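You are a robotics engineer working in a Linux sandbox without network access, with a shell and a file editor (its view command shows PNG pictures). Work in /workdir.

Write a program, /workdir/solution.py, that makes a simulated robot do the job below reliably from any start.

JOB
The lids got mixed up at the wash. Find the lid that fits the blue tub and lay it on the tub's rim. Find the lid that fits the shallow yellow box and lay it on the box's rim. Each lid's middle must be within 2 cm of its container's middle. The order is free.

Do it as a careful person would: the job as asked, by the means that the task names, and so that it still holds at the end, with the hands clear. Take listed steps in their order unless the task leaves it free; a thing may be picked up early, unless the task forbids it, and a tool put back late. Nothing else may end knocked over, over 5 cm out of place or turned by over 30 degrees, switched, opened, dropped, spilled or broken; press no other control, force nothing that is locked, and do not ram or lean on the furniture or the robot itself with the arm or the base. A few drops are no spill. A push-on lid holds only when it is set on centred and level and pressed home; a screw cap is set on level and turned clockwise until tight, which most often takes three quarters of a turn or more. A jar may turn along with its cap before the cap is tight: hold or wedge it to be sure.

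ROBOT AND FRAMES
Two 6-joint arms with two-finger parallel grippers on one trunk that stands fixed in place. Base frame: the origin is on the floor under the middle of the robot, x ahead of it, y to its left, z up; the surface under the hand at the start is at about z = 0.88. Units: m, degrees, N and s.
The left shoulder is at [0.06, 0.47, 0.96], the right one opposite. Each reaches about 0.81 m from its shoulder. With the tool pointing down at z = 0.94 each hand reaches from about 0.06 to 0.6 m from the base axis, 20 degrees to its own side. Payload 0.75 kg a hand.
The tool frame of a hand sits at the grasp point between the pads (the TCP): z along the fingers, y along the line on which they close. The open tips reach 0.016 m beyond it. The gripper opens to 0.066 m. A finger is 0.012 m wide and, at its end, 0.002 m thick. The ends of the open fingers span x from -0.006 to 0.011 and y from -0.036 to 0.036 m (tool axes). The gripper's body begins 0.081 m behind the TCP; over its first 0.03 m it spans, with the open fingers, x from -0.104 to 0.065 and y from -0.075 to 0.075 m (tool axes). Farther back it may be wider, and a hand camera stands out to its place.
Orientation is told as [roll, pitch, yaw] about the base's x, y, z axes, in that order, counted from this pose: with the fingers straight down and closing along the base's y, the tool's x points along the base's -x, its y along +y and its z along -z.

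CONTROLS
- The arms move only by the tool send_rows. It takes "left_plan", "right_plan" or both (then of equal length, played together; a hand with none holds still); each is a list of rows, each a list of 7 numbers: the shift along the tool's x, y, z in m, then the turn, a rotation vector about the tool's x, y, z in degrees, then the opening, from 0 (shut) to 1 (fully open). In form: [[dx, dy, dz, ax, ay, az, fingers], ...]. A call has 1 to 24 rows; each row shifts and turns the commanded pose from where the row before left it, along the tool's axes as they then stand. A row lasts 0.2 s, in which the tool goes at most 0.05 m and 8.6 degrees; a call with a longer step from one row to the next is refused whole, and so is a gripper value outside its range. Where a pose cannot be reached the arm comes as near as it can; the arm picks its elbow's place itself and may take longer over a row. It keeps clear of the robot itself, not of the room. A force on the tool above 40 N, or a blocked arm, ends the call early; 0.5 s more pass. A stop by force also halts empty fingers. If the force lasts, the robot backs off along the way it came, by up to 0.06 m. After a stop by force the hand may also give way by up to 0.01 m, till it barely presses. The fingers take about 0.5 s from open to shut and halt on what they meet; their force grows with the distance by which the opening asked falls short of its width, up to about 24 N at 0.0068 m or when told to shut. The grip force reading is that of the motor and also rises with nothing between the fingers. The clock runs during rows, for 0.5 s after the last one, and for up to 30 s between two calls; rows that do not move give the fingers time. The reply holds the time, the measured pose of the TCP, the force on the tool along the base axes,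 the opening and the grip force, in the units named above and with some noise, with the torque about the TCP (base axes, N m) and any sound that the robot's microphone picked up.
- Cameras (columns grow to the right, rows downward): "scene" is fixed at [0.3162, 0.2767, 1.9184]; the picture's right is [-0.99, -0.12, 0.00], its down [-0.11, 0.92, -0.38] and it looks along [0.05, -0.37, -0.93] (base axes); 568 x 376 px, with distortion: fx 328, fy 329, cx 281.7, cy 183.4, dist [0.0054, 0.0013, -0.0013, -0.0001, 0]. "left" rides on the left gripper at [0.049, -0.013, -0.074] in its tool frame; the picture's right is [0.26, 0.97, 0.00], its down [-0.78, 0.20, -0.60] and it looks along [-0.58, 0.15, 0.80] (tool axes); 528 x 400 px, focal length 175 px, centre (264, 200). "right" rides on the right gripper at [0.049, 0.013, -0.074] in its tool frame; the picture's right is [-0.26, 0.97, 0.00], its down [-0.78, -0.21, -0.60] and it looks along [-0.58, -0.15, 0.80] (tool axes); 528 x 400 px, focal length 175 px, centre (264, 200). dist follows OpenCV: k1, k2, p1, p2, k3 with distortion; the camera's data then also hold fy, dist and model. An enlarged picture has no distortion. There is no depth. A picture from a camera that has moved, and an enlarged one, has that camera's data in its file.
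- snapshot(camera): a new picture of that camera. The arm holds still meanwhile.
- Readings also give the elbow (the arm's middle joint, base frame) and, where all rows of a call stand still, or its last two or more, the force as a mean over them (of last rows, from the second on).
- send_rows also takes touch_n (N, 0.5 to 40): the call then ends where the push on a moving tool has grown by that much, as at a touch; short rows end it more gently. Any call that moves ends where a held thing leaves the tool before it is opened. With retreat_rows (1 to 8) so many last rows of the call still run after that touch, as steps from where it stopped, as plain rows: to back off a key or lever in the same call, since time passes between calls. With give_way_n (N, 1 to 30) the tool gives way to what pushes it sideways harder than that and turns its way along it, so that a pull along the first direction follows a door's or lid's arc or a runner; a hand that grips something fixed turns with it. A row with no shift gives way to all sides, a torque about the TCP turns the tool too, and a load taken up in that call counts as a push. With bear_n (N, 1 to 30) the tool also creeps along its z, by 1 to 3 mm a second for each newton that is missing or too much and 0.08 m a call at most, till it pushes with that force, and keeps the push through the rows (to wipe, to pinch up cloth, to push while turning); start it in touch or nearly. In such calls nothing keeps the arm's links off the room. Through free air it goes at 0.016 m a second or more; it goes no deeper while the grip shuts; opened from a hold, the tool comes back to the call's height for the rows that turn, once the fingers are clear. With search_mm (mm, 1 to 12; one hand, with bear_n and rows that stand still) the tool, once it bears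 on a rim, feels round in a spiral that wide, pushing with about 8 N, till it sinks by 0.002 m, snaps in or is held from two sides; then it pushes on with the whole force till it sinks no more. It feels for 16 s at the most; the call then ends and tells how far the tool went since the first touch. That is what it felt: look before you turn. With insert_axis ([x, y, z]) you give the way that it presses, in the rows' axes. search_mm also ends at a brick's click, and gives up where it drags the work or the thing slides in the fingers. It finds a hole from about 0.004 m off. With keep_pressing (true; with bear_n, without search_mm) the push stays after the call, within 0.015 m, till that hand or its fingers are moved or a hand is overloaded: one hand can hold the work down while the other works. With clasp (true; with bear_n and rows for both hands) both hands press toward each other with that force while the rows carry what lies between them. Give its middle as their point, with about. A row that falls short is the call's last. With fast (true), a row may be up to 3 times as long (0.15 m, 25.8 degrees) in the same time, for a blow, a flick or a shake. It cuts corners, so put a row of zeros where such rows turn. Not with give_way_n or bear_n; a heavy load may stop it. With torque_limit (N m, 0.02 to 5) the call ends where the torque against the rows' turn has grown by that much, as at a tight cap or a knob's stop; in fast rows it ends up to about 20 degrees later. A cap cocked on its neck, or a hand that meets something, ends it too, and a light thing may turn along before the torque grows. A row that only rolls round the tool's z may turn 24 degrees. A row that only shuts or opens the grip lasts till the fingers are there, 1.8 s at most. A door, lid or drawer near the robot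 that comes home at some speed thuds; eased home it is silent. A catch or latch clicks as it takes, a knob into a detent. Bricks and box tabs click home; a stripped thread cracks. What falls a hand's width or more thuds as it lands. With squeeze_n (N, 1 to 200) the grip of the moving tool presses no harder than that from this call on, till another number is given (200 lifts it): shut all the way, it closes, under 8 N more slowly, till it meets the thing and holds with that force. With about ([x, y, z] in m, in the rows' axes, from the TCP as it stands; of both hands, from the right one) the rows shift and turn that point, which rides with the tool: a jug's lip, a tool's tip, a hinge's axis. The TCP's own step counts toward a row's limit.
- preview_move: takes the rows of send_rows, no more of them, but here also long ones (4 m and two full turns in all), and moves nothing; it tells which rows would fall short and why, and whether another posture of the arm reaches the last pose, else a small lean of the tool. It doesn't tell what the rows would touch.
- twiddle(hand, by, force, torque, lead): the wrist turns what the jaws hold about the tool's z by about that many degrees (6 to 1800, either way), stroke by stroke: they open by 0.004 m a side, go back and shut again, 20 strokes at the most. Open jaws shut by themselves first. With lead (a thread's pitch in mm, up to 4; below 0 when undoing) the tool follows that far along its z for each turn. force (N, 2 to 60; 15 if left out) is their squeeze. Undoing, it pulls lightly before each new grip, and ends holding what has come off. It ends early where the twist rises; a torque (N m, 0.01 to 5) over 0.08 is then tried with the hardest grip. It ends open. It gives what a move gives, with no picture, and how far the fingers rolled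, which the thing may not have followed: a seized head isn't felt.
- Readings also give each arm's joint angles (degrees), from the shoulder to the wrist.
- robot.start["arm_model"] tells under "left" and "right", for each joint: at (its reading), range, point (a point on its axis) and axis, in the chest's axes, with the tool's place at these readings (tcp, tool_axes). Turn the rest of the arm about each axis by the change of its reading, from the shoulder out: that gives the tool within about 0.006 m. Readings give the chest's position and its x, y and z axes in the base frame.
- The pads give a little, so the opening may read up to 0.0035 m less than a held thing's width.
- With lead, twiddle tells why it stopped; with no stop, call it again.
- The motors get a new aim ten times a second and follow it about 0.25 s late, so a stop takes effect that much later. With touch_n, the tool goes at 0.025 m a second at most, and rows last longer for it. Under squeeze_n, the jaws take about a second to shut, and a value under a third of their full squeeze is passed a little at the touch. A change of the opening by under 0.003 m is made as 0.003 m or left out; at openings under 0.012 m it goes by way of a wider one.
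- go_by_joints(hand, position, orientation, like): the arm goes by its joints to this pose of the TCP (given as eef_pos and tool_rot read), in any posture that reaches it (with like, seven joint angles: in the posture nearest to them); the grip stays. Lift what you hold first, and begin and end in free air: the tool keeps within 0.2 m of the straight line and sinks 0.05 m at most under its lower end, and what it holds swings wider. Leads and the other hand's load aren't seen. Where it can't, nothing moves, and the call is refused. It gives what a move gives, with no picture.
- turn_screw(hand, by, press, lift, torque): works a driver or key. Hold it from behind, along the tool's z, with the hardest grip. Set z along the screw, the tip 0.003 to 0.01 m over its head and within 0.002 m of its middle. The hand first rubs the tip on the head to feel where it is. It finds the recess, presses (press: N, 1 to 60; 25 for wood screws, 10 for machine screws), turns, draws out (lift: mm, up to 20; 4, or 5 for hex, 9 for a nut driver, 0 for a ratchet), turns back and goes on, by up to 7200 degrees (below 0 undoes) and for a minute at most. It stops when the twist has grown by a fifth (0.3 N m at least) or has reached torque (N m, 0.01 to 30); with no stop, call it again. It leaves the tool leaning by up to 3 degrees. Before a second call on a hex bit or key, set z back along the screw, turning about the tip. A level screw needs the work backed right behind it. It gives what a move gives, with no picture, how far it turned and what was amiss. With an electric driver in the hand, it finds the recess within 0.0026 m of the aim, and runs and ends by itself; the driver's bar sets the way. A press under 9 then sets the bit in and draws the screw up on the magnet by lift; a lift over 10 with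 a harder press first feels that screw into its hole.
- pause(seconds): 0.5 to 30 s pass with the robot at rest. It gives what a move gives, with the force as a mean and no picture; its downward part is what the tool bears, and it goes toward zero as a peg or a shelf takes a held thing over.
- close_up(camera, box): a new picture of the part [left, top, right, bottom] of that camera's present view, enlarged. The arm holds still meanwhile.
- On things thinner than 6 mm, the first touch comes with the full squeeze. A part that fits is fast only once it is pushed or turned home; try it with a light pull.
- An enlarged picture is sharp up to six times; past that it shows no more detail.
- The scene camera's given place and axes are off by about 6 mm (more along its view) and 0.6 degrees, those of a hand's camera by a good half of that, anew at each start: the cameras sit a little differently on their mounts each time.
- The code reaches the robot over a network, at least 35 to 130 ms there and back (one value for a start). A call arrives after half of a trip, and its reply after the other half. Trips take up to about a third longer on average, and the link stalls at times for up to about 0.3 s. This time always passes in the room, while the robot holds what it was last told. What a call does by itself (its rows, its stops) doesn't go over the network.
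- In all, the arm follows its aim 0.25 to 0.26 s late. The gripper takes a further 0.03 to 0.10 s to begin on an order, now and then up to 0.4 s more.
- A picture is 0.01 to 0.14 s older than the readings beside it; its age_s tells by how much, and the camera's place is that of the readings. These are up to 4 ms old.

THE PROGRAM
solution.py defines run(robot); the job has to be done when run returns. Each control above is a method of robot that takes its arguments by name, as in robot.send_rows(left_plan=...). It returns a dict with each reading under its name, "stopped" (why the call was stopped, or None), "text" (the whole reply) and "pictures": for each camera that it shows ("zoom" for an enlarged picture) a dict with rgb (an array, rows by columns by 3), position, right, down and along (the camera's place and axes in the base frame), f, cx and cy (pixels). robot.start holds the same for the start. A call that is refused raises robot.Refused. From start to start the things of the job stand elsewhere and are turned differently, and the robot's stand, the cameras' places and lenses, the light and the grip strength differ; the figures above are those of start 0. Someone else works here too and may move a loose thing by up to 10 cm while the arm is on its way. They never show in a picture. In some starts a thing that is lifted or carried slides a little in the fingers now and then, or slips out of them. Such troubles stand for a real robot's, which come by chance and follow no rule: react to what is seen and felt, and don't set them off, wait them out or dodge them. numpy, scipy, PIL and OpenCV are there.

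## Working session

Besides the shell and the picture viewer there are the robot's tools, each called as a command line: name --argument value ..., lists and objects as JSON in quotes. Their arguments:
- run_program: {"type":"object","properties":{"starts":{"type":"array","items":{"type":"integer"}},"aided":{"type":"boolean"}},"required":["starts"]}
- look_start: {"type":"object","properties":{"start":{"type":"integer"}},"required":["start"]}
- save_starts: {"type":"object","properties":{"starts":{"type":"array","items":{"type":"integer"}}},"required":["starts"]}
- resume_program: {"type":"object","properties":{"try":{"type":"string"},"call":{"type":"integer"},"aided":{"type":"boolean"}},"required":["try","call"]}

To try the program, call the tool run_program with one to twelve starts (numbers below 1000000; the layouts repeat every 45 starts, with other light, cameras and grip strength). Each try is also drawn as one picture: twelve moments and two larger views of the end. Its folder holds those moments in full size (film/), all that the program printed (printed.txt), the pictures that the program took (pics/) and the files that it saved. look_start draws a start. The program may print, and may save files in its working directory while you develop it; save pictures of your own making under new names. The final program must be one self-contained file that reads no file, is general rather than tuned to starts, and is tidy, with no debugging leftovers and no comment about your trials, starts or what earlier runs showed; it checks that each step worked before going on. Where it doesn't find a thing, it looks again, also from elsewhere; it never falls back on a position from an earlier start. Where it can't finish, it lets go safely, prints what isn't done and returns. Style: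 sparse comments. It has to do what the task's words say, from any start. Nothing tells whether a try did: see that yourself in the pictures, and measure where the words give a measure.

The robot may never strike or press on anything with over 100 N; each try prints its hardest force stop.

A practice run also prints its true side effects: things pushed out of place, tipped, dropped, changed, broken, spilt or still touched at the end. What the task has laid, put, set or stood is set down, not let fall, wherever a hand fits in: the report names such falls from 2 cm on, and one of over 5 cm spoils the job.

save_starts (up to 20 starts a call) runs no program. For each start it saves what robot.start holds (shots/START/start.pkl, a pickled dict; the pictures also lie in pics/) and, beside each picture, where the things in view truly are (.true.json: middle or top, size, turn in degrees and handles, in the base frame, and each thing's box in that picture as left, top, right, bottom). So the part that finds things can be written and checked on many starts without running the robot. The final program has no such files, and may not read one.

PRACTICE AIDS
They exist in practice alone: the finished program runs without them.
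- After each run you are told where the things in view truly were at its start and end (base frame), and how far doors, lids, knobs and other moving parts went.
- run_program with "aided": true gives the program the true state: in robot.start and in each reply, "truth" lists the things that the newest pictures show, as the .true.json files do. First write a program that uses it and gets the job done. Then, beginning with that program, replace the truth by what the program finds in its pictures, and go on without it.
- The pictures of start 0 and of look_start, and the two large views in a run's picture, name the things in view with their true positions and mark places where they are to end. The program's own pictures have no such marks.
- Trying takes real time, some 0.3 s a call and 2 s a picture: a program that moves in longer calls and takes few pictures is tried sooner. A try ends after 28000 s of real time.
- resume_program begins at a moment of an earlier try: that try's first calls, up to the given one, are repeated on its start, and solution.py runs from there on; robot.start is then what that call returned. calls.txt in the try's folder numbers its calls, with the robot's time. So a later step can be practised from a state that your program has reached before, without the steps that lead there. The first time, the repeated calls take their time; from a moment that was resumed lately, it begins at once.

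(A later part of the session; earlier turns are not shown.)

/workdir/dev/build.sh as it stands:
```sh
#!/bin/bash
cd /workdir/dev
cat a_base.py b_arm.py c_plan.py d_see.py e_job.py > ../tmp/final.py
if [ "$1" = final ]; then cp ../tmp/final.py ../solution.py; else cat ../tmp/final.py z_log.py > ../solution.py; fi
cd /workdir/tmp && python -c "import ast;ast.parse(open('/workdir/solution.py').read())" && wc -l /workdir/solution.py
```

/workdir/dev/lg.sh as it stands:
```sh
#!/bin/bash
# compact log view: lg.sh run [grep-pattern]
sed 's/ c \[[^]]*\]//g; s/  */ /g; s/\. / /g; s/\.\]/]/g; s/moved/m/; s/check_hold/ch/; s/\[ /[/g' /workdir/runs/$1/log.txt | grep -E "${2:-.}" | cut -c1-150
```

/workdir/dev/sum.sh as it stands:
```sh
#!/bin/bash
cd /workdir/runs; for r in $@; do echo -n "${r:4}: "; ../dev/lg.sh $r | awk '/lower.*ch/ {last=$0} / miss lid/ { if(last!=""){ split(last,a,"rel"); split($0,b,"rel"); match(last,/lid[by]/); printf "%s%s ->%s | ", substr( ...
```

run_program --starts '[32,33,34,35,40,27,38,42]' --aided true

```text
start 32: the program ran to its end; ended at 160 s after 143 calls; force stops 0; side effects: none; picture: runs/039_start32/film.png
truly, at the start (base frame, m): blue tub lid middle [0.52, 0.32, 1.009], turned -180.0 degrees; blue tub middle [0.595, 0.062, 0.908], turned 4.0 degrees; yellow food box lid middle [0.58, -0.35, 1.009], turned 90.0 degrees; yellow food box middle [0.66, -0.12, 1.006], turned 180.0 degrees; mixing bowl middle [0.66, -0.12, 0.935], turned 90.0 degrees; measuring cup middle [0.58, -0.35, 0.943], turned 90.0 degrees
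truly, at the end (base frame, m): blue tub lid middle [0.596, 0.059, 0.936], turned -176.0 degrees; blue tub middle [0.595, 0.062, 0.908], turned 4.0 degrees; yellow food box lid middle [0.66, -0.117, 1.022], turned 0.0 degrees; yellow food box middle [0.66, -0.12, 1.006], turned 180.0 degrees; sugar pot lid middle [0.52, -0.504, 0.915], turned 90.0 degrees
truly, parts that move: calculator zero key slides from 0 (shut) to 2 (open) mm: -0 at the start, -0 to -0 on the way, -0 at the end; calculator clear key slides from 0 (shut) to 2 (open) mm: -0 at the start, -0 to -0 on the way, -0 at the end; calculator divide key slides from 0 (shut) to 2 (open) mm: -0 at the start, -0 to -0 on the way, -0 at the end; calculator equals key slides from 0 (shut) to 2 (open) mm: -0 at the start, -0 to -0 on the way, -0 at the end; calculator two key slides from 0 (shut) to 2 (open) mm: -0 at the start, -0 to -0 on the way, -0 at the end; calculator one key slides from 0 (shut) to 2 (open) mm: -0 at the start, -0 to -0 on the way, -0 at the end; calculator three key slides from 0 (shut) to 2 (open) mm: -0 at the start, -0 to -0 on the way, -0 at the end; calculator plus key slides from 0 (shut) to 2 (open) mm: -0 at the start, -0 to -0 on the way, -0 at the end

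start 33: the program ran to its end; ended at 160 s after 140 calls; force stops 0; side effects: none; picture: runs/039_start33/film.png
truly, at the start (base frame, m): blue tub lid middle [0.42, 0.22, 1.009], turned -180.0 degrees; blue tub middle [0.373, -0.029, 0.908], turned 97.0 degrees; yellow food box lid middle [0.48, -0.45, 1.009], turned 90.0 degrees; yellow food box middle [0.56, -0.22, 1.006], turned 180.0 degrees; sugar pot middle [0.42, 0.22, 0.942], turned 90.0 degrees; mixing bowl middle [0.56, -0.22, 0.935], turned 90.0 degrees; measuring cup middle [0.48, -0.45, 0.943], turned 90.0 degrees; calculator equals key middle [0.62, 0.087, 0.899], slid to -0.0 (shut 0.0, open 0.002); calculator divide key middle [0.625, 0.11, 0.899], slid to -0.0 (shut 0.0, open 0.002); mug middle [0.617, 0.216, 0.936], turned -85.0 degrees; calculator zero key middle [0.63, 0.134, 0.899], slid to -0.0 (shut 0.0, open 0.002); calculator plus key middle [0.643, 0.082, 0.899], slid to -0.0 (shut 0.0, open 0.002); calculator clear key middle [0.635, 0.157, 0.899], slid to -0.0 (shut 0.0, open 0.002); calculator three key middle [0.648, 0.106, 0.899], slid to -0.0 (shut 0.0, open 0.002); calculator two key middle [0.653, 0.129, 0.899], slid to -0.0 (shut 0.0, open 0.002); calculator minus key middle [0.666, 0.077, 0.899], slid to -0.0 (shut 0.0, open 0.002)
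truly, at the end (base frame, m): blue tub lid middle [0.373, -0.027, 0.938], turned -86.0 degrees; blue tub middle [0.373, -0.029, 0.908], turned 97.0 degrees; yellow food box lid middle [0.559, -0.22, 1.022], turned 180.0 degrees; yellow food box middle [0.56, -0.22, 1.006], turned 180.0 degrees; sugar pot lid middle [0.42, -0.612, 0.915], turned 90.0 degrees; measuring cup middle [0.48, -0.45, 0.943], turned 90.0 degrees
truly, parts that move: calculator equals key slides from 0 (shut) to 2 (open) mm: -0 at the start, -0 to -0 on the way, -0 at the end; calculator divide key slides from 0 (shut) to 2 (open) mm: -0 at the start, -0 to -0 on the way, -0 at the end; calculator zero key slides from 0 (shut) to 2 (open) mm: -0 at the start, -0 to -0 on the way, -0 at the end; calculator plus key slides from 0 (shut) to 2 (open) mm: -0 at the start, -0 to -0 on the way, -0 at the end; calculator clear key slides from 0 (shut) to 2 (open) mm: -0 at the start, -0 to -0 on the way, -0 at the end; calculator three key slides from 0 (shut) to 2 (open) mm: -0 at the start, -0 to -0 on the way, -0 at the end; calculator two key slides from 0 (shut) to 2 (open) mm: -0 at the start, -0 to -0 on the way, -0 at the end; calculator minus key slides from 0 (shut) to 2 (open) mm: -0 at the start, -0 to -0 on the way, -0 at the end

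start 34: the program ran to its end; ended at 159 s after 153 calls; force stops 0; side effects: none; picture: runs/039_start34/film.png
truly, at the start (base frame, m): blue tub lid middle [0.42, 0.22, 1.009], turned -180.0 degrees; blue tub middle [0.479, 0.074, 0.908], turned -59.0 degrees; yellow food box lid middle [0.48, -0.45, 1.009], turned 90.0 degrees; yellow food box middle [0.56, -0.22, 1.006], turned -180.0 degrees; sugar pot middle [0.42, 0.22, 0.942], turned 90.0 degrees; mixing bowl middle [0.56, -0.22, 0.935], turned 90.0 degrees; measuring cup middle [0.48, -0.45, 0.943], turned 90.0 degrees; calculator equals key middle [0.62, 0.087, 0.899], slid to -0.0 (shut 0.0, open 0.002); calculator divide key middle [0.625, 0.111, 0.899], slid to -0.0 (shut 0.0, open 0.002); mug middle [0.617, 0.217, 0.936], turned -85.0 degrees; calculator zero key middle [0.63, 0.134, 0.899], slid to -0.0 (shut 0.0, open 0.002); calculator plus key middle [0.643, 0.082, 0.899], slid to -0.0 (shut 0.0, open 0.002); calculator clear key middle [0.635, 0.158, 0.899], slid to -0.0 (shut 0.0, open 0.002); calculator three key middle [0.648, 0.106, 0.899], slid to -0.0 (shut 0.0, open 0.002); calculator two key middle [0.653, 0.129, 0.899], slid to -0.0 (shut 0.0, open 0.002)
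truly, at the end (base frame, m): blue tub lid middle [0.476, 0.074, 0.936], turned -59.0 degrees; blue tub middle [0.479, 0.074, 0.908], turned -59.0 degrees; yellow food box lid middle [0.559, -0.218, 1.022], turned -180.0 degrees; yellow food box middle [0.56, -0.22, 1.006], turned -180.0 degrees; sugar pot lid middle [0.42, -0.698, 0.915], turned 90.0 degrees; measuring cup middle [0.48, -0.45, 0.943], turned 90.0 degrees
truly, parts that move: calculator equals key slides from 0 (shut) to 2 (open) mm: -0 at the start, -0 to -0 on the way, -0 at the end; calculator divide key slides from 0 (shut) to 2 (open) mm: -0 at the start, -0 to -0 on the way, -0 at the end; calculator zero key slides from 0 (shut) to 2 (open) mm: -0 at the start, -0 to -0 on the way, -0 at the end; calculator plus key slides from 0 (shut) to 2 (open) mm: -0 at the start, -0 to -0 on the way, -0 at the end; calculator clear key slides from 0 (shut) to 2 (open) mm: -0 at the start, -0 to -0 on the way, -0 at the end; calculator three key slides from 0 (shut) to 2 (open) mm: -0 at the start, -0 to -0 on the way, -0 at the end; calculator two key slides from 0 (shut) to 2 (open) mm: -0 at the start, -0 to -0 on the way, -0 at the end; calculator one key slides from 0 (shut) to 2 (open) mm: -0 at the start, -0 to -0 on the way, -0 at the end

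start 35: the program ran to its end; ended at 165 s after 144 calls; force stops 0; side effects: none; picture: runs/039_start35/film.png
truly, at the start (base frame, m): blue tub lid middle [0.42, 0.27, 1.009], turned -180.0 degrees; blue tub middle [0.381, 0.13, 0.908], turned -78.0 degrees; yellow food box lid middle [0.48, -0.4, 1.009], turned 90.0 degrees; yellow food box middle [0.56, -0.17, 1.006], turned 180.0 degrees; sugar pot middle [0.42, 0.27, 0.942], turned 90.0 degrees; mixing bowl middle [0.56, -0.17, 0.935], turned 90.0 degrees; measuring cup middle [0.48, -0.4, 0.943], turned 90.0 degrees; calculator equals key middle [0.62, 0.137, 0.899], slid to -0.0 (shut 0.0, open 0.002); calculator divide key middle [0.625, 0.16, 0.899], slid to -0.0 (shut 0.0, open 0.002); calculator zero key middle [0.63, 0.184, 0.899], slid to -0.0 (shut 0.0, open 0.002); calculator plus key middle [0.643, 0.132, 0.899], slid to -0.0 (shut 0.0, open 0.002); mug middle [0.617, 0.266, 0.936], turned -85.0 degrees; calculator three key middle [0.648, 0.156, 0.899], slid to -0.0 (shut 0.0, open 0.002); calculator clear key middle [0.635, 0.207, 0.899], slid to -0.0 (shut 0.0, open 0.002)
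truly, at the end (base frame, m): blue tub lid middle [0.382, 0.132, 0.936], turned 104.0 degrees; blue tub middle [0.381, 0.13, 0.908], turned -78.0 degrees; yellow food box lid middle [0.56, -0.167, 1.022], turned -179.0 degrees; yellow food box middle [0.56, -0.17, 1.006], turned 180.0 degrees; sugar pot lid middle [0.475, -0.6, 0.915], turned 90.0 degrees; measuring cup middle [0.48, -0.4, 0.943], turned 90.0 degrees
truly, parts that move: calculator equals key slides from 0 (shut) to 2 (open) mm: -0 at the start, -0 to -0 on the way, -0 at the end; calculator divide key slides from 0 (shut) to 2 (open) mm: -0 at the start, -0 to -0 on the way, -0 at the end; calculator zero key slides from 0 (shut) to 2 (open) mm: -0 at the start, -0 to -0 on the way, -0 at the end; calculator plus key slides from 0 (shut) to 2 (open) mm: -0 at the start, -0 to -0 on the way, -0 at the end; calculator three key slides from 0 (shut) to 2 (open) mm: -0 at the start, -0 to -0 on the way, -0 at the end; calculator clear key slides from 0 (shut) to 2 (open) mm: -0 at the start, -0 to -0 on the way, -0 at the end; calculator two key slides from 0 (shut) to 2 (open) mm: -0 at the start, -0 to -0 on the way, -0 at the end; calculator one key slides from 0 (shut) to 2 (open) mm: -0 at the start, -0 to -0 on the way, -0 at the end

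start 40: the program ran to its end; ended at 152 s after 140 calls; force stops 0; side effects: none; picture: runs/039_start40/film.png
truly, at the start (base frame, m): blue tub lid middle [0.52, 0.32, 1.009], turned -180.0 degrees; blue tub middle [0.481, 0.122, 0.908], turned 22.0 degrees; yellow food box lid middle [0.58, -0.35, 1.009], turned 90.0 degrees; yellow food box middle [0.66, -0.12, 1.006], turned 180.0 degrees; measuring cup middle [0.58, -0.35, 0.943], turned 90.0 degrees; mixing bowl middle [0.66, -0.12, 0.935], turned 90.0 degrees; sugar pot lid middle [0.52, -0.479, 0.915], turned 90.0 degrees
truly, at the end (base frame, m): blue tub lid middle [0.482, 0.126, 0.936], turned -157.0 degrees; blue tub middle [0.481, 0.122, 0.908], turned 22.0 degrees; yellow food box lid middle [0.664, -0.119, 1.022], turned 1.0 degrees; yellow food box middle [0.663, -0.12, 1.006], turned 180.0 degrees; sugar pot lid middle [0.52, -0.479, 0.915], turned 90.0 degrees
truly, parts that move: calculator clear key slides from 0 (shut) to 2 (open) mm: -0 at the start, -0 to -0 on the way, -0 at the end; calculator zero key slides from 0 (shut) to 2 (open) mm: -0 at the start, -0 to -0 on the way, -0 at the end; calculator divide key slides from 0 (shut) to 2 (open) mm: -0 at the start, -0 to -0 on the way, -0 at the end; calculator equals key slides from 0 (shut) to 2 (open) mm: -0 at the start, -0 to -0 on the way, -0 at the end; calculator one key slides from 0 (shut) to 2 (open) mm: -0 at the start, -0 to -0 on the way, -0 at the end; calculator two key slides from 0 (shut) to 2 (open) mm: -0 at the start, -0 to -0 on the way, -0 at the end; calculator three key slides from 0 (shut) to 2 (open) mm: -0 at the start, -0 to -0 on the way, -0 at the end; calculator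 plus key slides from 0 (shut) to 2 (open) mm: -0 at the start, -0 to -0 on the way, -0 at the end

start 27: the program ran to its end; ended at 150 s after 140 calls; force stops 0; side effects: none; picture: runs/039_start27/film.png
truly, at the start (base frame, m): blue tub lid middle [0.42, 0.17, 1.009], turned -180.0 degrees; blue tub middle [0.463, -0.011, 0.908], turned -168.0 degrees; yellow food box lid middle [0.48, -0.5, 1.009], turned 90.0 degrees; yellow food box middle [0.56, -0.27, 1.006], turned 180.0 degrees; mixing bowl middle [0.56, -0.27, 0.935], turned 90.0 degrees; sugar pot middle [0.42, 0.17, 0.942], turned 90.0 degrees; measuring cup middle [0.48, -0.5, 0.943], turned 90.0 degrees
truly, at the end (base frame, m): blue tub lid middle [0.467, -0.007, 0.936], turned -168.0 degrees; blue tub middle [0.464, -0.011, 0.908], turned -168.0 degrees; yellow food box lid middle [0.559, -0.273, 1.022], turned 180.0 degrees; yellow food box middle [0.56, -0.27, 1.006], turned 180.0 degrees; sugar pot lid middle [0.42, -0.662, 0.915], turned 90.0 degrees; measuring cup middle [0.48, -0.5, 0.943], turned 90.0 degrees
truly, parts that move: calculator clear key slides from 0 (shut) to 2 (open) mm: -0 at the start, -0 to -0 on the way, -0 at the end; calculator zero key slides from 0 (shut) to 2 (open) mm: -0 at the start, -0 to -0 on the way, -0 at the end; calculator divide key slides from 0 (shut) to 2 (open) mm: -0 at the start, -0 to -0 on the way, -0 at the end; calculator equals key slides from 0 (shut) to 2 (open) mm: -0 at the start, -0 to -0 on the way, -0 at the end; calculator two key slides from 0 (shut) to 2 (open) mm: -0 at the start, -0 to -0 on the way, -0 at the end; calculator three key slides from 0 (shut) to 2 (open) mm: -0 at the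 start, -0 to -0 on the way, -0 at the end; calculator plus key slides from 0 (shut) to 2 (open) mm: -0 at the start, -0 to -0 on the way, -0 at the end; calculator five key slides from 0 (shut) to 2 (open) mm: -0 at the start, -0 to -0 on the way, -0 at the end

start 38: the program ran to its end; ended at 151 s after 142 calls; force stops 0; side effects: none; picture: runs/039_start38/film.png
truly, at the start (base frame, m): blue tub lid middle [0.42, 0.17, 1.009], turned -180.0 degrees; blue tub middle [0.413, -0.019, 0.908], turned -125.0 degrees; yellow food box lid middle [0.48, -0.5, 1.009], turned 90.0 degrees; yellow food box middle [0.56, -0.27, 1.006], turned 180.0 degrees; mixing bowl middle [0.56, -0.27, 0.935], turned 90.0 degrees; sugar pot middle [0.42, 0.17, 0.942], turned 90.0 degrees; measuring cup middle [0.48, -0.5, 0.943], turned 90.0 degrees; mug middle [0.617, 0.166, 0.936], turned -85.0 degrees; top counter drawer middle [0.543, 0.399, 0.744], slid to 0.0 (shut 0.0, open 0.46)
truly, at the end (base frame, m): blue tub lid middle [0.411, -0.02, 0.936], turned -127.0 degrees; blue tub middle [0.413, -0.019, 0.908], turned -125.0 degrees; yellow food box lid middle [0.559, -0.268, 1.022], turned -180.0 degrees; yellow food box middle [0.56, -0.27, 1.006], turned -180.0 degrees; sugar pot lid middle [0.42, -0.634, 0.915], turned 90.0 degrees; measuring cup middle [0.48, -0.5, 0.943], turned 90.0 degrees
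truly, parts that move: top counter drawer slides from 0 (shut) to 460 (open) mm: 0 at the start, 0 to 0 on the way, 0 at the end; calculator clear key slides from 0 (shut) to 2 (open) mm: -0 at the start, -0 to -0 on the way, -0 at the end; calculator zero key slides from 0 (shut) to 2 (open) mm: -0 at the start, -0 to -0 on the way, -0 at the end; calculator one key slides from 0 (shut) to 2 (open) mm: -0 at the start, -0 to -0 on the way, -0 at the end; calculator divide key slides from 0 (shut) to 2 (open) mm: -0 at the start, -0 to -0 on the way, -0 at the end; calculator two key slides from 0 (shut) to 2 (open) mm: -0 at the start, -0 to -0 on the way, -0 at the end; calculator equals key slides from 0 (shut) to 2 (open) mm: -0 at the start, -0 to -0 on the way, -0 at the end; calculator three key slides from 0 (shut) to 2 (open) mm: -0 at the start, -0 to -0 on the way, -0 at the end

start 42: the program ran to its end; ended at 165 s after 145 calls; force stops 0; side effects: none; picture: runs/039_start42/film.png
truly, at the start (base frame, m): blue tub lid middle [0.47, 0.27, 1.009], turned -180.0 degrees; blue tub middle [0.475, 0.051, 0.908], turned -125.0 degrees; yellow food box lid middle [0.53, -0.4, 1.009], turned 90.0 degrees; yellow food box middle [0.61, -0.17, 1.006], turned 180.0 degrees; sugar pot middle [0.47, 0.27, 0.942], turned 90.0 degrees; mixing bowl middle [0.61, -0.17, 0.935], turned 90.0 degrees; measuring cup middle [0.53, -0.4, 0.943], turned 90.0 degrees
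truly, at the end (base frame, m): blue tub lid middle [0.479, 0.05, 0.936], turned -124.0 degrees; blue tub middle [0.476, 0.05, 0.908], turned -125.0 degrees; yellow food box lid middle [0.609, -0.169, 1.022], turned -180.0 degrees; yellow food box middle [0.61, -0.17, 1.006], turned -180.0 degrees; sugar pot lid middle [0.47, -0.531, 0.915], turned 90.0 degrees
truly, parts that move: calculator zero key slides from 0 (shut) to 2 (open) mm: -0 at the start, -0 to -0 on the way, -0 at the end; calculator divide key slides from 0 (shut) to 2 (open) mm: -0 at the start, -0 to -0 on the way, -0 at the end; calculator one key slides from 0 (shut) to 2 (open) mm: -0 at the start, -0 to -0 on the way, -0 at the end; calculator equals key slides from 0 (shut) to 2 (open) mm: -0 at the start, -0 to -0 on the way, -0 at the end; calculator two key slides from 0 (shut) to 2 (open) mm: -0 at the start, -0 to -0 on the way, -0 at the end; calculator three key slides from 0 (shut) to 2 (open) mm: -0 at the start, -0 to -0 on the way, -0 at the end; calculator four key slides from 0 (shut) to 2 (open) mm: -0 at the start, -0 to -0 on the way, -0 at the end; calculator plus key slides from 0 (shut) to 2 (open) mm: -0 at the start, -0 to -0 on the way, -0 at the end
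```

```bash
cd /workdir/runs; ../dev/sum.sh 039_start*[0-9]; for r in 039_start*; do echo $r; ../dev/lg.sh $r 'likeliest|BAD|NOTE|REFUSED|PRINT|CHANGED|SOUND' | head -8; done; cd /workdir/dev; ./build.sh; sed -i 's/^MODES=\[/MODES=[(110,dict(nolid=1)),/' y_fault.py; cat y_fault.py >> ../solution.py; tail -1 ../solution.py
```

```text
start27: b [28 -1 19] y0 t9 -> [29 -1 7] y0 t2 | y [4 -33 8] y0 t2 -> [4 -33 8] y0 t0 | pushes 2 
start32: b [-29 -2 18] y1 t8 -> [-31 -2 7] y1 t2 | y [-2 -36 18] y0 t3 -> [-1 -36 6] y1 t2 | pushes 2 
start33: b [-1 16 45] y-1 t6 -> [1 29 7] y-7 t3 | y [1 -29 9] y-1 t1 -> [1 -29 6] y-1 t2 | pushes 2  NOTE attempt/bring/take/approach None [('left hand
start34: b [-2 -32 19] y1 t8 -> [-2 -33 7] y1 t3 | y [-2 -31 15] y1 t2 -> [-2 -31 6] y1 t2 | pushes 2  NOTE attempt/miss/withdraw None [('left hand out o
start35: b [-27 -0 15] y-1 t8 -> [-28 -1 7] y-1 t2 | y [-2 -31 19] y1 t3 -> [-2 -31 6] y0 t2 | pushes 2 
start38: b [1 -24 17] y0 t9 -> [1 -25 7] y0 t3 | y [-2 -31 11] y1 t2 -> [-2 -31 6] y1 t2 | pushes 2 
start40: b [-30 1 16] y1 t9 -> [-31 2 7] y0 t2 | y [1 -36 8] y0 t3 -> [1 -36 6] y0 t2 | pushes 2 
start42: b [2 -32 24] y0 t11 -> [-0 -34 7] y0 t4 | y [0 -45 11] y0 t2 -> [0 -45 7] y0 t2 | pushes 2 
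039_start27
 #24 miss blub s0.23 u0.25 BAD m [7.5 -0.3 3.2] 0.0 err [-7 -9 9] rel [29 -1 7] y0 t2
 #29 miss blub s0.30 u0.35 BAD m [-4.6 -2.2 4.8] 0.0 err [12 -1 11] rel [-4 -3 4] y0 t0
 #49 miss yely s0.29 u0.33 BAD m [-1.9 0.8 0.1] 0.6 err [-25 -3 20] rel [4 -33 8] y0 t0
 #55 miss yely s0.29 u0.31 BAD m [1.7 4.7 -0.6] 0.1 err [11 -2 19] rel [3 -1 4] y0 t0
 #57 unfinished/miss blub s0.29 u0.33 BAD m [-4.5 -2.5 4.9] 0.0 err [12 -3 11] rel [-4 -3 4] y0 t0
 #59 unfinished/miss yely s0.30 u0.33 BAD m [1.3 4.7 -0.5] 0.1 err [11 -2 20] rel [3 -1 4] y0 t0
039_start32
 #24 miss blub s0.23 u0.28 BAD m [-2.9 -0 3.2] 0.3 err [-49 -6 9] rel [-31 -2 7] y1 t2
 #30 miss blub s0.30 u0.35 BAD m [-1.2 5 2.5] 0.5 err [-19 -3 9] rel [1 -3 4] y0 t0
 #50 miss yely s0.27 u0.32 BAD m [-3.9 -3.5 0.7] 0.8 err [-53 -8 5] rel [-1 -36 6] y1 t2
 #56 miss yely s0.27 u0.34 BAD m [-4.3 4.2 10.7] 0.0 err [-21 2 15] rel [-3 0 4] y0 t0
 #58 unfinished/miss blub s0.28 u0.33 BAD m [-2.6 4.9 4.6] 0.6 err [-19 -3 11] rel [1 -3 4] y0 t0
 #60 unfinished/miss yely s0.26 u0.34 BAD m [-4.8 4.3 10.7] 0.0 err [-21 2 15] rel [-3 0 4] y0 t0
039_start33
NOTE attempt/bring/take/approach None [('left hand out of reach, approached as far as the arm can', 'row 2 (row 2: joint 5, 6 at its end (1 is at the 
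 #24 miss blub s0.23 u0.30 BAD m [17.7 0.7 1.6] 0.1 err [2 -3 8] rel [1 29 7] y-7 t3
 #29 miss blub s0.19 u0.21 BAD m [-4.6 -7.6 -0 ] 0.1 err [-2 -8 6] rel [2 -0 6] y-3 t2
 #49 miss yely s0.24 u0.30 BAD m [0.6 0.2 10 ] 1.3 err [-30 -3 20] rel [1 -29 6] y-1 t2
 #55 miss yely s0.25 u0.29 BAD m [1.8 0.8 7.8] 0.0 err [3 -2 18] rel [0 -1 4] y0 t0
 #57 unfinished/miss blub s0.19 u0.23 BAD m [-4.8 -7.8 0.1] 0.0 err [-2 -8 6] rel [2 -0 6] y-3 t2
 #59 unfinished/miss yely s0.23 u0.27 BAD m [1.5 0.5 7.4] 0.1 err [3 -3 18] rel [0 -1 4] y0 t0
039_start34
 #17 aim/seen_past blub s0.00 u0.00 BAD m [0 0 0] 0.0 err [12 -4 0] 
 #19 aim/seen_past blub s0.00 u0.00 BAD m [0 0 0] 0.0 err [8 -4 -2] 
NOTE attempt/miss/withdraw None [('left hand out of reach, approached as far as the arm can', 'row 2 (row 2: joint 5, 6 at its end (1 is at the should
 #26 miss blub s0.28 u0.31 BAD m [-1 -2.5 4.1] 0.6 err [-16 -21 8] rel [-2 -33 7] y1 t3
 #32 miss blub s0.25 u0.27 BAD m [-2 1.3 2.7] 0.9 err [6 -2 6] rel [-2 -3 4] y0 t0
 #33 miss/follow blub s0.00 u0.00 BAD m [0 0 0] 0.0 err [8 -4 -2] rel [-2 -3 4] y0 t0
 #52 miss yely s0.27 u0.32 BAD m [-1.7 -0.4 2.2] 0.7 err [-22 -3 13] rel [-2 -31 6] y1 t2
 #58 miss yely s0.27 u0.29 BAD m [-2.2 -2 -0.6] 0.3 err [7 -3 10] rel [-2 -1 4] y0 t0
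039_start35
CHANGED sugar pot [0.42, 0.27, 0.942] [0.423, 0.279, 0.942] 52.5
 #24 miss blub s0.25 u0.31 BAD m [5.1 -25.5 -0.3] 0.1 err [5 7 6] rel [-28 -1 7] y-1 t2
 #29 miss blub s0.21 u0.23 BAD m [2.4 -1.8 0 ] 0.2 err [9 8 6] rel [-2 1 4] y2 t0
 #49 miss yely s0.31 u0.37 BAD m [-2.7 3.9 9.9] 0.2 err [-28 11 22] rel [-2 -31 6] y0 t2
 #55 miss yely s0.29 u0.36 BAD m [-2.7 2.9 12.3] 0.1 err [2 12 24] rel [-3 0 4] y1 t0
 #57 unfinished/miss blub s0.21 u0.22 BAD m [2.3 -1.7 0 ] 0.2 err [9 8 6] rel [-2 1 4] y2 t0
 #59 unfinished/miss yely s0.30 u0.37 BAD m [-2.7 2.8 12.3] 0.1 err [2 12 24] rel [-3 0 4] y1 t0
039_start38
 #24 miss blub s0.28 u0.33 BAD m [-2.1 0.8 8.4] 0.9 err [-11 19 14] rel [1 -25 7] y0 t3
 #29 miss blub s0.25 u0.27 BAD m [-0.8 0.8 3.3] 0.0 err [8 5 9] rel [2 -1 4] y-2 t0
 #49 miss yely s0.28 u0.34 BAD m [-3.2 2.3 8.6] 0.7 err [-22 8 18] rel [-2 -31 6] y1 t2
 #55 miss yely s0.27 u0.30 BAD m [4.2 2.5 0.6] 0.1 err [14 10 10] rel [-2 -1 4] y0 t0
 #57 unfinished/miss blub s0.25 u0.27 BAD m [-0.4 1.8 3.4] 0.6 err [8 5 9] rel [2 -1 4] y-2 t0
 #59 unfinished/miss yely s0.26 u0.29 BAD m [3.1 1.1 3.5] 0.0 err [14 9 13] rel [-2 -1 4] y0 t0
039_start40
 #24 miss blub s0.22 u0.24 BAD m [-5.5 1.7 0.3] 0.2 err [-38 -16 6] rel [-31 2 7] y0 t2
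 #29 miss blub s0.24 u0.26 BAD m [-7.2 0.7 0.1] 0.2 err [-11 -2 6] rel [2 3 4] y1 t0
 #30 miss/follow blub s0.00 u0.00 BAD m [0 0 0] 0.0 err [-4 -6 0] rel [2 3 4] y1 t0
 #30 miss/follow blub s0.00 u0.00 BAD m [0 0 0] 0.0 err [-4 -6 0] rel [2 3 4] y1 t0
CHANGED tissue box [1.005, -0.505, 0.924] [1.015, -0.368, 0.924] 94.1
CHANGED tissue box [1.015, -0.368, 0.924] [1.005, -0.505, 0.924] 95.7
CHANGED tissue box [1.005, -0.505, 0.924] [1.015, -0.368, 0.924] 95.7
CHANGED tissue box [1.015, -0.368, 0.924] [1.005, -0.505, 0.924] 96.4
039_start42
 #24 miss blub s0.23 u0.28 BAD m [-5 0.5 4.1] 0.0 err [-32 12 10] rel [-0 -34 7] y0 t4
 #29 miss blub s0.17 u0.27 BAD m [-17.7 13.4 10.8] 0.0 err [-2 -3 17] rel [-2 2 4] y1 t0
 #49 miss yely s0.25 u0.34 BAD m [-4.3 4 9.2] 0.3 err [-50 -1 18] rel [0 -45 7] y0 t2
 #55 miss yely s0.28 u0.34 BAD m [-3.6 4.8 10 ] 0.4 err [-6 1 19] rel [-1 -1 4] y0 t0
 #57 unfinished/miss blub s0.19 u0.24 BAD m [-2.1 1.6 5.8] 0.2 err [-2 -4 12] rel [-2 2 4] y1 t0
 #58 unfinished/miss/follow blub s0.11 u0.31 BAD m [4.5 -3.1 0 ] 0.3 err [1 -8 0] rel [-2 2 4] y1 t0
 #59 unfinished/miss yely s0.29 u0.35 BAD m [-4.7 5.1 10.4] 0.1 err [-7 2 19] rel [-1 -1 4] y0 t0
1258 /workdir/solution.py
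MODES=[(110,dict(nolid=1)),(-168,dict(S,by=.007,up=.01)),(-160,dict(S,by=-.008,up=.005)),(-5,dict(S,by=-.011,up=.012)),(-111,dict(S,by=.011,up=.012)),(-57,dict(S,by=.012,up=.005)),(80,dict(S,by=-.012,up=.014))]
```

```bash
cd /workdir/runs; ../dev/lg.sh 039_start33 | head -50 | grep -v 'miss' ; grep NOTE 039_start33/log.txt 039_start34/log.txt; ../dev/lg.sh 039_start35 | head -24
```

```text
 #13 take/approach/place_tool/sv lidb s0.61 u0.69 m [-31.3 3.9 21.5] 3.4 err [-28 4 19] 
NOTE attempt/bring/take/approach None [('left hand out of reach, approached as far as the arm can', 'row 2 (row 2: joint 5, 6 at its end (1 is at the 
 #14 take/place_tool/sv lidb s0.65 u0.72 m [8.5 -1.4 5.1] 1.8 err [-16 10 21] 
 shut attempt/bring/take left w 0.0069 E [-20.8 18.4 12 ] 4.3 t 35.0
 #16 aim/ch lidb s0.65 u0.75 m [-13.8 -31.4 -10.1] 1.2 err [-4 -2 -39] rel [76 129 222] y-1 t8
 grip [-6 12]
 #17 aim/seen_past blub s0.43 u0.53 m [-0.6 -1.3 0 ] 0.1 err [2 -3 0] 
 #18 lower/ch lidb s0.42 u0.48 m [9.9 1.5 1.2] 0.9 err [1 1 -36] rel [-1 6 95] y0 t3
 grip [2 6]
 #19 lower/gauge/sv blub s0.30 u0.52 m [-3.2 -3.3 -3.7] 1.3 err [2 23 23] 
 #20 lower/ch lidb s0.43 u0.49 m [0.4 -1 1.1] 1.0 err [1 1 -30] rel [-2 18 66] y0 t4
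 grip [-1 -1]
 #21 lower/ch lidb s0.44 u0.50 m [0.9 -0.4 1.3] 1.2 err [1 -0 -29] rel [-0 15 52] y0 t5
 grip [-0 -1]
 #22 lower/ch lidb s0.43 u0.48 m [0.7 -0.4 0.8] 0.8 err [2 -0 -28] rel [-1 16 45] y-1 t6
 grip [0 0]
 off [-1.8 -0.1 -1.5] y0.0 t0.8
 #23 seen_past blub s0.46 u0.70 m [-0.7 -0.9 0 ] 0.1 err [2 -2 0] 
 #27 push/approach/place_tool/sv lidb s0.64 u0.73 m [-1.9 2 -0.5] 5.0 err [1 -1 -2] rel [1 29 7] y-7 t3
 shut attempt/push right w 0.0 E [7.7 -1.5 0.8] 5.0 t 76.1
 #28 push lidb s0.61 u0.73 m [-1 2.2 0.6] 3.4 err [2 -2 1] rel [2 -0 6] y-3 t2
 #38 take/approach/place_tool/sv lidy s0.55 u0.61 m [1.6 5.7 -11.1] 3.4 err [3 1 -8] 
 #39 take/place_tool/sv lidy s0.63 u0.70 m [-3.7 -2.6 -0.2] 0.6 err [-2 -6 -7] 
 shut attempt/bring/take right w 0.0072 E [7 10.1 -2.2] 3.6 t 112.6
 #41 aim/ch lidy s0.72 u0.84 m [2.4 -4.7 -15.3] 3.2 err [4 -4 -2] rel [43 -49 97] y0 t2
 grip [3 -3]
 #42 aim/seen_past yely s0.63 u0.69 m [0.1 1 0 ] 0.1 err [2 -3 4] 
 #43 lower/ch lidy s0.63 u0.73 m [0 0.3 -0.4] 0.2 err [4 -4 -3] rel [-4 -35 61] y1 t3
 grip [1 -1]
 #44 lower/gauge/sv yely s0.50 u0.62 m [4.7 -3.3 -11.8] 2.5 err [2 -1 -1] 
 #45 lower/ch lidy s0.63 u0.74 m [-0.7 -1.7 -1.1] 3.0 err [2 -3 8] rel [1 -33 24] y1 t4
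 grip [-0 3]
 #46 lower/ch lidy s0.70 u0.80 m [0.4 0.1 0.1] 0.7 err [2 -3 8] rel [0 -32 15] y0 t1
 grip [0 0]
039_start33/log.txt:NOTE attempt/bring/take/approach None [('left hand out of reach, approached as far as the arm can', 'row 2 (row 2: joint 5, 6 at its end (1 is at the shoulder); short by 0.008 m and')] 25.1
039_start34/log.txt:NOTE attempt/miss/withdraw None [('left hand out of reach, approached as far as the arm can', 'row 2 (row 2: joint 5, 6 at its end (1 is at the shoulder); short by 0.021 m and')] 62.7
 #13 take/approach/place_tool/sv lidb s0.58 u0.69 m [-10 -0.3 -9.5] 3.8 err [-5 8 -9] 
 #14 take/place_tool/sv lidb s0.58 u0.63 m [-1.3 1.2 0.9] 0.7 err [-1 8 -5] 
 shut attempt/bring/take left w 0.007 E [-3.3 -4 3.9] 4.0 t 35.1
 #16 aim/ch lidb s0.74 u0.82 m [-5.8 5.1 -7.1] 2.2 err [5 6 3] rel [-115 -8 186] y-1 t3
 grip [-3 2]
 #17 aim/seen_past blub s0.53 u0.70 m [-0.1 0.4 0 ] 0.1 err [5 8 0] 
 #18 lower/ch lidb s0.77 u0.86 m [-0.3 -0.6 -0.2] 0.2 err [5 7 1] rel [-25 0 63] y-1 t9
 grip [1 1]
 #19 lower/gauge/sv blub s0.46 u0.59 m [-0.1 -1.2 -3.2] 0.6 err [14 4 -2] 
 #20 lower/ch lidb s0.60 u0.66 m [-1 0.4 0.2] 0.6 err [3 7 2] rel [-25 2 48] y0 t19
 grip [0 -2]
CHANGED sugar pot [0.42, 0.27, 0.942] [0.423, 0.279, 0.942] 52.5
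 #21 lower/ch lidb s0.75 u0.85 m [-0.7 -1 -0.1] 2.3 err [6 7 1] rel [-28 -1 16] y-3 t8
 grip [-0 2]
 #22 lower/ch lidb s0.78 u0.87 m [-0 -0.4 -0.4] 0.4 err [5 7 1] rel [-27 -0 15] y-1 t8
 grip [0 0]
 off [-0.1 0.7 -5.4] y-0.3 t1.7
 #23 seen_past blub s0.62 u0.74 m [-0.1 -0.2 0 ] 0.1 err [5 7 0] 
 #24 miss lidb s0.82 u0.89 m [-2.3 1.9 0.2] 2.5 err [5 7 -1] rel [-28 -1 7] y-1 t2
 #24 miss blub s0.25 u0.31 BAD m [5.1 -25.5 -0.3] 0.1 err [5 7 6] rel [-28 -1 7] y-1 t2
 #24 miss lidb s0.78 u0.88 m [-2 1.6 0.2] 13.7 err [5 7 -1] rel [-28 -1 7] y-1 t2
 #24 miss lidb s0.77 u0.88 m [-2 1.7 2.7] 17.7 err [5 7 2] rel [-28 -1 7] y-1 t2
 #24 miss lidb s0.77 u0.88 m [-2.6 1.6 2.4] 17.7 err [4 7 1] rel [-28 -1 7] y-1 t2
 #24 miss lidb s0.77 u0.86 m [-2.5 1.5 -0.4] 14.0 err [5 7 -1] rel [-28 -1 7] y-1 t2
```

run_program --starts '[27,193,225,65,49]' --aided true

```text
start 27: the program ran to its end; ended at 194 s after 184 calls; force stops 0; side effects: none; picture: runs/040_start27/film.png
truly, at the start (base frame, m): blue tub lid middle [0.42, 0.17, 1.009], turned -180.0 degrees; blue tub middle [0.463, -0.011, 0.908], turned -168.0 degrees; yellow food box lid middle [0.48, -0.5, 1.009], turned 90.0 degrees; yellow food box middle [0.56, -0.27, 1.006], turned 180.0 degrees; mixing bowl middle [0.56, -0.27, 0.935], turned 90.0 degrees; sugar pot middle [0.42, 0.17, 0.942], turned 90.0 degrees; measuring cup middle [0.48, -0.5, 0.943], turned 90.0 degrees
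truly, at the end (base frame, m): blue tub lid middle [0.468, -0.007, 0.936], turned -169.0 degrees; blue tub middle [0.465, -0.009, 0.908], turned -168.0 degrees; yellow food box lid middle [0.56, -0.275, 1.024], turned 180.0 degrees; yellow food box middle [0.56, -0.27, 1.006], turned -180.0 degrees; sugar pot lid middle [0.42, -0.662, 0.915], turned 90.0 degrees; measuring cup middle [0.48, -0.5, 0.943], turned 90.0 degrees
truly, parts that move: calculator clear key slides from 0 (shut) to 2 (open) mm: -0 at the start, -0 to -0 on the way, -0 at the end; calculator zero key slides from 0 (shut) to 2 (open) mm: -0 at the start, -0 to -0 on the way, -0 at the end; calculator divide key slides from 0 (shut) to 2 (open) mm: -0 at the start, -0 to -0 on the way, -0 at the end; calculator equals key slides from 0 (shut) to 2 (open) mm: -0 at the start, -0 to -0 on the way, -0 at the end; calculator two key slides from 0 (shut) to 2 (open) mm: -0 at the start, -0 to -0 on the way, -0 at the end; calculator three key slides from 0 (shut) to 2 (open) mm: -0 at the start, -0 to -0 on the way, -0 at the end; calculator plus key slides from 0 (shut) to 2 (open) mm: -0 at the start, -0 to -0 on the way, -0 at the end; calculator five key slides from 0 (shut) to 2 (open) mm: -0 at the start, -0 to -0 on the way, -0 at the end

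start 193: the program ran to its end; ended at 237 s after 208 calls; force stops 0; side effects: none; picture: runs/040_start193/film.png
truly, at the start (base frame, m): blue tub lid middle [0.47, 0.17, 1.009], turned -180.0 degrees; blue tub middle [0.417, -0.031, 0.908], turned -57.0 degrees; yellow food box lid middle [0.53, -0.5, 1.009], turned 90.0 degrees; yellow food box middle [0.61, -0.27, 1.006], turned 180.0 degrees; sugar pot middle [0.47, 0.17, 0.942], turned 90.0 degrees; measuring cup middle [0.53, -0.5, 0.943], turned 90.0 degrees; mixing bowl middle [0.61, -0.27, 0.935], turned 90.0 degrees; top counter drawer middle [0.593, 0.399, 0.744], slid to 0.0 (shut 0.0, open 0.46); mug middle [0.667, 0.166, 0.936], turned -85.0 degrees
truly, at the end (base frame, m): blue tub lid middle [0.415, -0.031, 0.936], turned 124.0 degrees; blue tub middle [0.417, -0.031, 0.908], turned -57.0 degrees; yellow food box lid middle [0.61, -0.269, 1.022], turned -180.0 degrees; yellow food box middle [0.61, -0.27, 1.006], turned -180.0 degrees; sugar pot lid middle [0.409, -0.7, 0.915], turned 90.0 degrees; measuring cup middle [0.53, -0.5, 0.943], turned 90.0 degrees
truly, parts that move: top counter drawer slides from 0 (shut) to 460 (open) mm: 0 at the start, 0 to 0 on the way, 0 at the end; calculator zero key slides from 0 (shut) to 2 (open) mm: -0 at the start, -0 to -0 on the way, -0 at the end; calculator divide key slides from 0 (shut) to 2 (open) mm: -0 at the start, -0 to -0 on the way, -0 at the end; calculator clear key slides from 0 (shut) to 2 (open) mm: -0 at the start, -0 to -0 on the way, -0 at the end; calculator equals key slides from 0 (shut) to 2 (open) mm: -0 at the start, -0 to -0 on the way, -0 at the end; calculator two key slides from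 0 (shut) to 2 (open) mm: -0 at the start, -0 to -0 on the way, -0 at the end; calculator one key slides from 0 (shut) to 2 (open) mm: -0 at the start, -0 to -0 on the way, -0 at the end; calculator three key slides from 0 (shut) to 2 (open) mm: -0 at the start, -0 to -0 on the way, -0 at the end

start 225: the program ran to its end; ended at 231 s after 221 calls; force stops 0; side effects: none; picture: runs/040_start225/film.png
truly, at the start (base frame, m): blue tub lid middle [0.42, 0.27, 1.009], turned -180.0 degrees; blue tub middle [0.395, 0.11, 0.908], turned -160.0 degrees; yellow food box lid middle [0.48, -0.4, 1.009], turned 90.0 degrees; yellow food box middle [0.56, -0.17, 1.006], turned 180.0 degrees; sugar pot middle [0.42, 0.27, 0.942], turned 90.0 degrees; mixing bowl middle [0.56, -0.17, 0.935], turned 90.0 degrees; measuring cup middle [0.48, -0.4, 0.943], turned 90.0 degrees; calculator equals key middle [0.62, 0.137, 0.899], slid to -0.0 (shut 0.0, open 0.002); calculator divide key middle [0.625, 0.16, 0.899], slid to -0.0 (shut 0.0, open 0.002); calculator zero key middle [0.63, 0.184, 0.899], slid to -0.0 (shut 0.0, open 0.002); calculator plus key middle [0.643, 0.132, 0.899], slid to -0.0 (shut 0.0, open 0.002); mug middle [0.617, 0.266, 0.936], turned -85.0 degrees; calculator three key middle [0.648, 0.156, 0.899], slid to -0.0 (shut 0.0, open 0.002)
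truly, at the end (base frame, m): blue tub lid middle [0.397, 0.108, 0.936], turned -159.0 degrees; blue tub middle [0.395, 0.11, 0.908], turned -160.0 degrees; yellow food box lid middle [0.561, -0.173, 1.022], turned -178.0 degrees; yellow food box middle [0.56, -0.171, 1.006], turned -180.0 degrees; sugar pot lid middle [0.453, -0.6, 0.915], turned 90.0 degrees; measuring cup middle [0.48, -0.4, 0.943], turned 90.0 degrees
truly, parts that move: calculator equals key slides from 0 (shut) to 2 (open) mm: -0 at the start, -0 to -0 on the way, -0 at the end; calculator divide key slides from 0 (shut) to 2 (open) mm: -0 at the start, -0 to -0 on the way, -0 at the end; calculator zero key slides from 0 (shut) to 2 (open) mm: -0 at the start, -0 to -0 on the way, -0 at the end; calculator plus key slides from 0 (shut) to 2 (open) mm: -0 at the start, -0 to -0 on the way, -0 at the end; calculator three key slides from 0 (shut) to 2 (open) mm: -0 at the start, -0 to -0 on the way, -0 at the end; calculator one key slides from 0 (shut) to 2 (open) mm: -0 at the start, -0 to -0 on the way, -0 at the end; calculator two key slides from 0 (shut) to 2 (open) mm: -0 at the start, -0 to -0 on the way, -0 at the end; calculator four key slides from 0 (shut) to 2 (open) mm: -0 at the start, -0 to -0 on the way, -0 at the end

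start 65: the program ran to its end; ended at 207 s after 194 calls; force stops 0; side effects: none; picture: runs/040_start65/film.png
truly, at the start (base frame, m): blue tub lid middle [0.42, 0.27, 1.009], turned -180.0 degrees; blue tub middle [0.42, 0.018, 0.908], turned -5.0 degrees; yellow food box lid middle [0.48, -0.4, 1.009], turned 90.0 degrees; yellow food box middle [0.56, -0.17, 1.006], turned 180.0 degrees; sugar pot middle [0.42, 0.27, 0.942], turned 90.0 degrees; measuring cup middle [0.48, -0.4, 0.943], turned 90.0 degrees; mixing bowl middle [0.56, -0.17, 0.935], turned 90.0 degrees; mug middle [0.617, 0.266, 0.936], turned -85.0 degrees
truly, at the end (base frame, m): blue tub lid middle [0.422, 0.018, 0.936], turned 175.0 degrees; blue tub middle [0.424, 0.017, 0.908], turned -6.0 degrees; yellow food box lid middle [0.559, -0.173, 1.024], turned 179.0 degrees; yellow food box middle [0.56, -0.17, 1.006], turned 180.0 degrees; sugar pot lid middle [0.455, -0.6, 0.915], turned 90.0 degrees; measuring cup middle [0.48, -0.4, 0.943], turned 90.0 degrees
truly, parts that move: calculator clear key slides from 0 (shut) to 2 (open) mm: -0 at the start, -0 to -0 on the way, -0 at the end; calculator zero key slides from 0 (shut) to 2 (open) mm: -0 at the start, -0 to -0 on the way, -0 at the end; calculator divide key slides from 0 (shut) to 2 (open) mm: -0 at the start, -0 to -0 on the way, -0 at the end; calculator equals key slides from 0 (shut) to 2 (open) mm: -0 at the start, -0 to -0 on the way, -0 at the end; calculator one key slides from 0 (shut) to 2 (open) mm: -0 at the start, -0 to -0 on the way, -0 at the end; calculator two key slides from 0 (shut) to 2 (open) mm: -0 at the start, -0 to -0 on the way, -0 at the end; calculator three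 key slides from 0 (shut) to 2 (open) mm: -0 at the start, -0 to -0 on the way, -0 at the end; calculator plus key slides from 0 (shut) to 2 (open) mm: -0 at the start, -0 to -0 on the way, -0 at the end

start 49: the program ran to its end; ended at 176 s after 161 calls; force stops 0; side effects: none; picture: runs/040_start49/film.png
truly, at the start (base frame, m): blue tub lid middle [0.42, 0.17, 1.009], turned -180.0 degrees; blue tub middle [0.351, -0.001, 0.908], turned 110.0 degrees; yellow food box lid middle [0.48, -0.5, 1.009], turned 90.0 degrees; yellow food box middle [0.56, -0.27, 1.006], turned 180.0 degrees; mixing bowl middle [0.56, -0.27, 0.935], turned 90.0 degrees; sugar pot middle [0.42, 0.17, 0.942], turned 90.0 degrees; measuring cup middle [0.48, -0.5, 0.943], turned 90.0 degrees; mug middle [0.617, 0.166, 0.936], turned -85.0 degrees; top counter drawer middle [0.543, 0.399, 0.744], slid to 0.0 (shut 0.0, open 0.46)
truly, at the end (base frame, m): blue tub lid middle [0.354, -0.001, 0.936], turned 110.0 degrees; blue tub middle [0.351, -0.001, 0.908], turned 110.0 degrees; yellow food box lid middle [0.561, -0.269, 1.022], turned -180.0 degrees; yellow food box middle [0.56, -0.27, 1.006], turned -180.0 degrees; measuring cup middle [0.48, -0.5, 0.943], turned 90.0 degrees; sugar pot lid middle [0.42, -0.741, 0.915], turned 90.0 degrees
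truly, parts that move: top counter drawer slides from 0 (shut) to 460 (open) mm: 0 at the start, 0 to 0 on the way, 0 at the end; calculator clear key slides from 0 (shut) to 2 (open) mm: -0 at the start, -0 to -0 on the way, -0 at the end; calculator zero key slides from 0 (shut) to 2 (open) mm: -0 at the start, -0 to -0 on the way, -0 at the end; calculator divide key slides from 0 (shut) to 2 (open) mm: -0 at the start, -0 to -0 on the way, -0 at the end; calculator equals key slides from 0 (shut) to 2 (open) mm: -0 at the start, -0 to -0 on the way, -0 at the end; calculator one key slides from 0 (shut) to 2 (open) mm: -0 at the start, -0 to -0 on the way, -0 at the end; calculator two key slides from 0 (shut) to 2 (open) mm: -0 at the start, -0 to -0 on the way, -0 at the end; calculator three key slides from 0 (shut) to 2 (open) mm: -0 at the start, -0 to -0 on the way, -0 at the end
```

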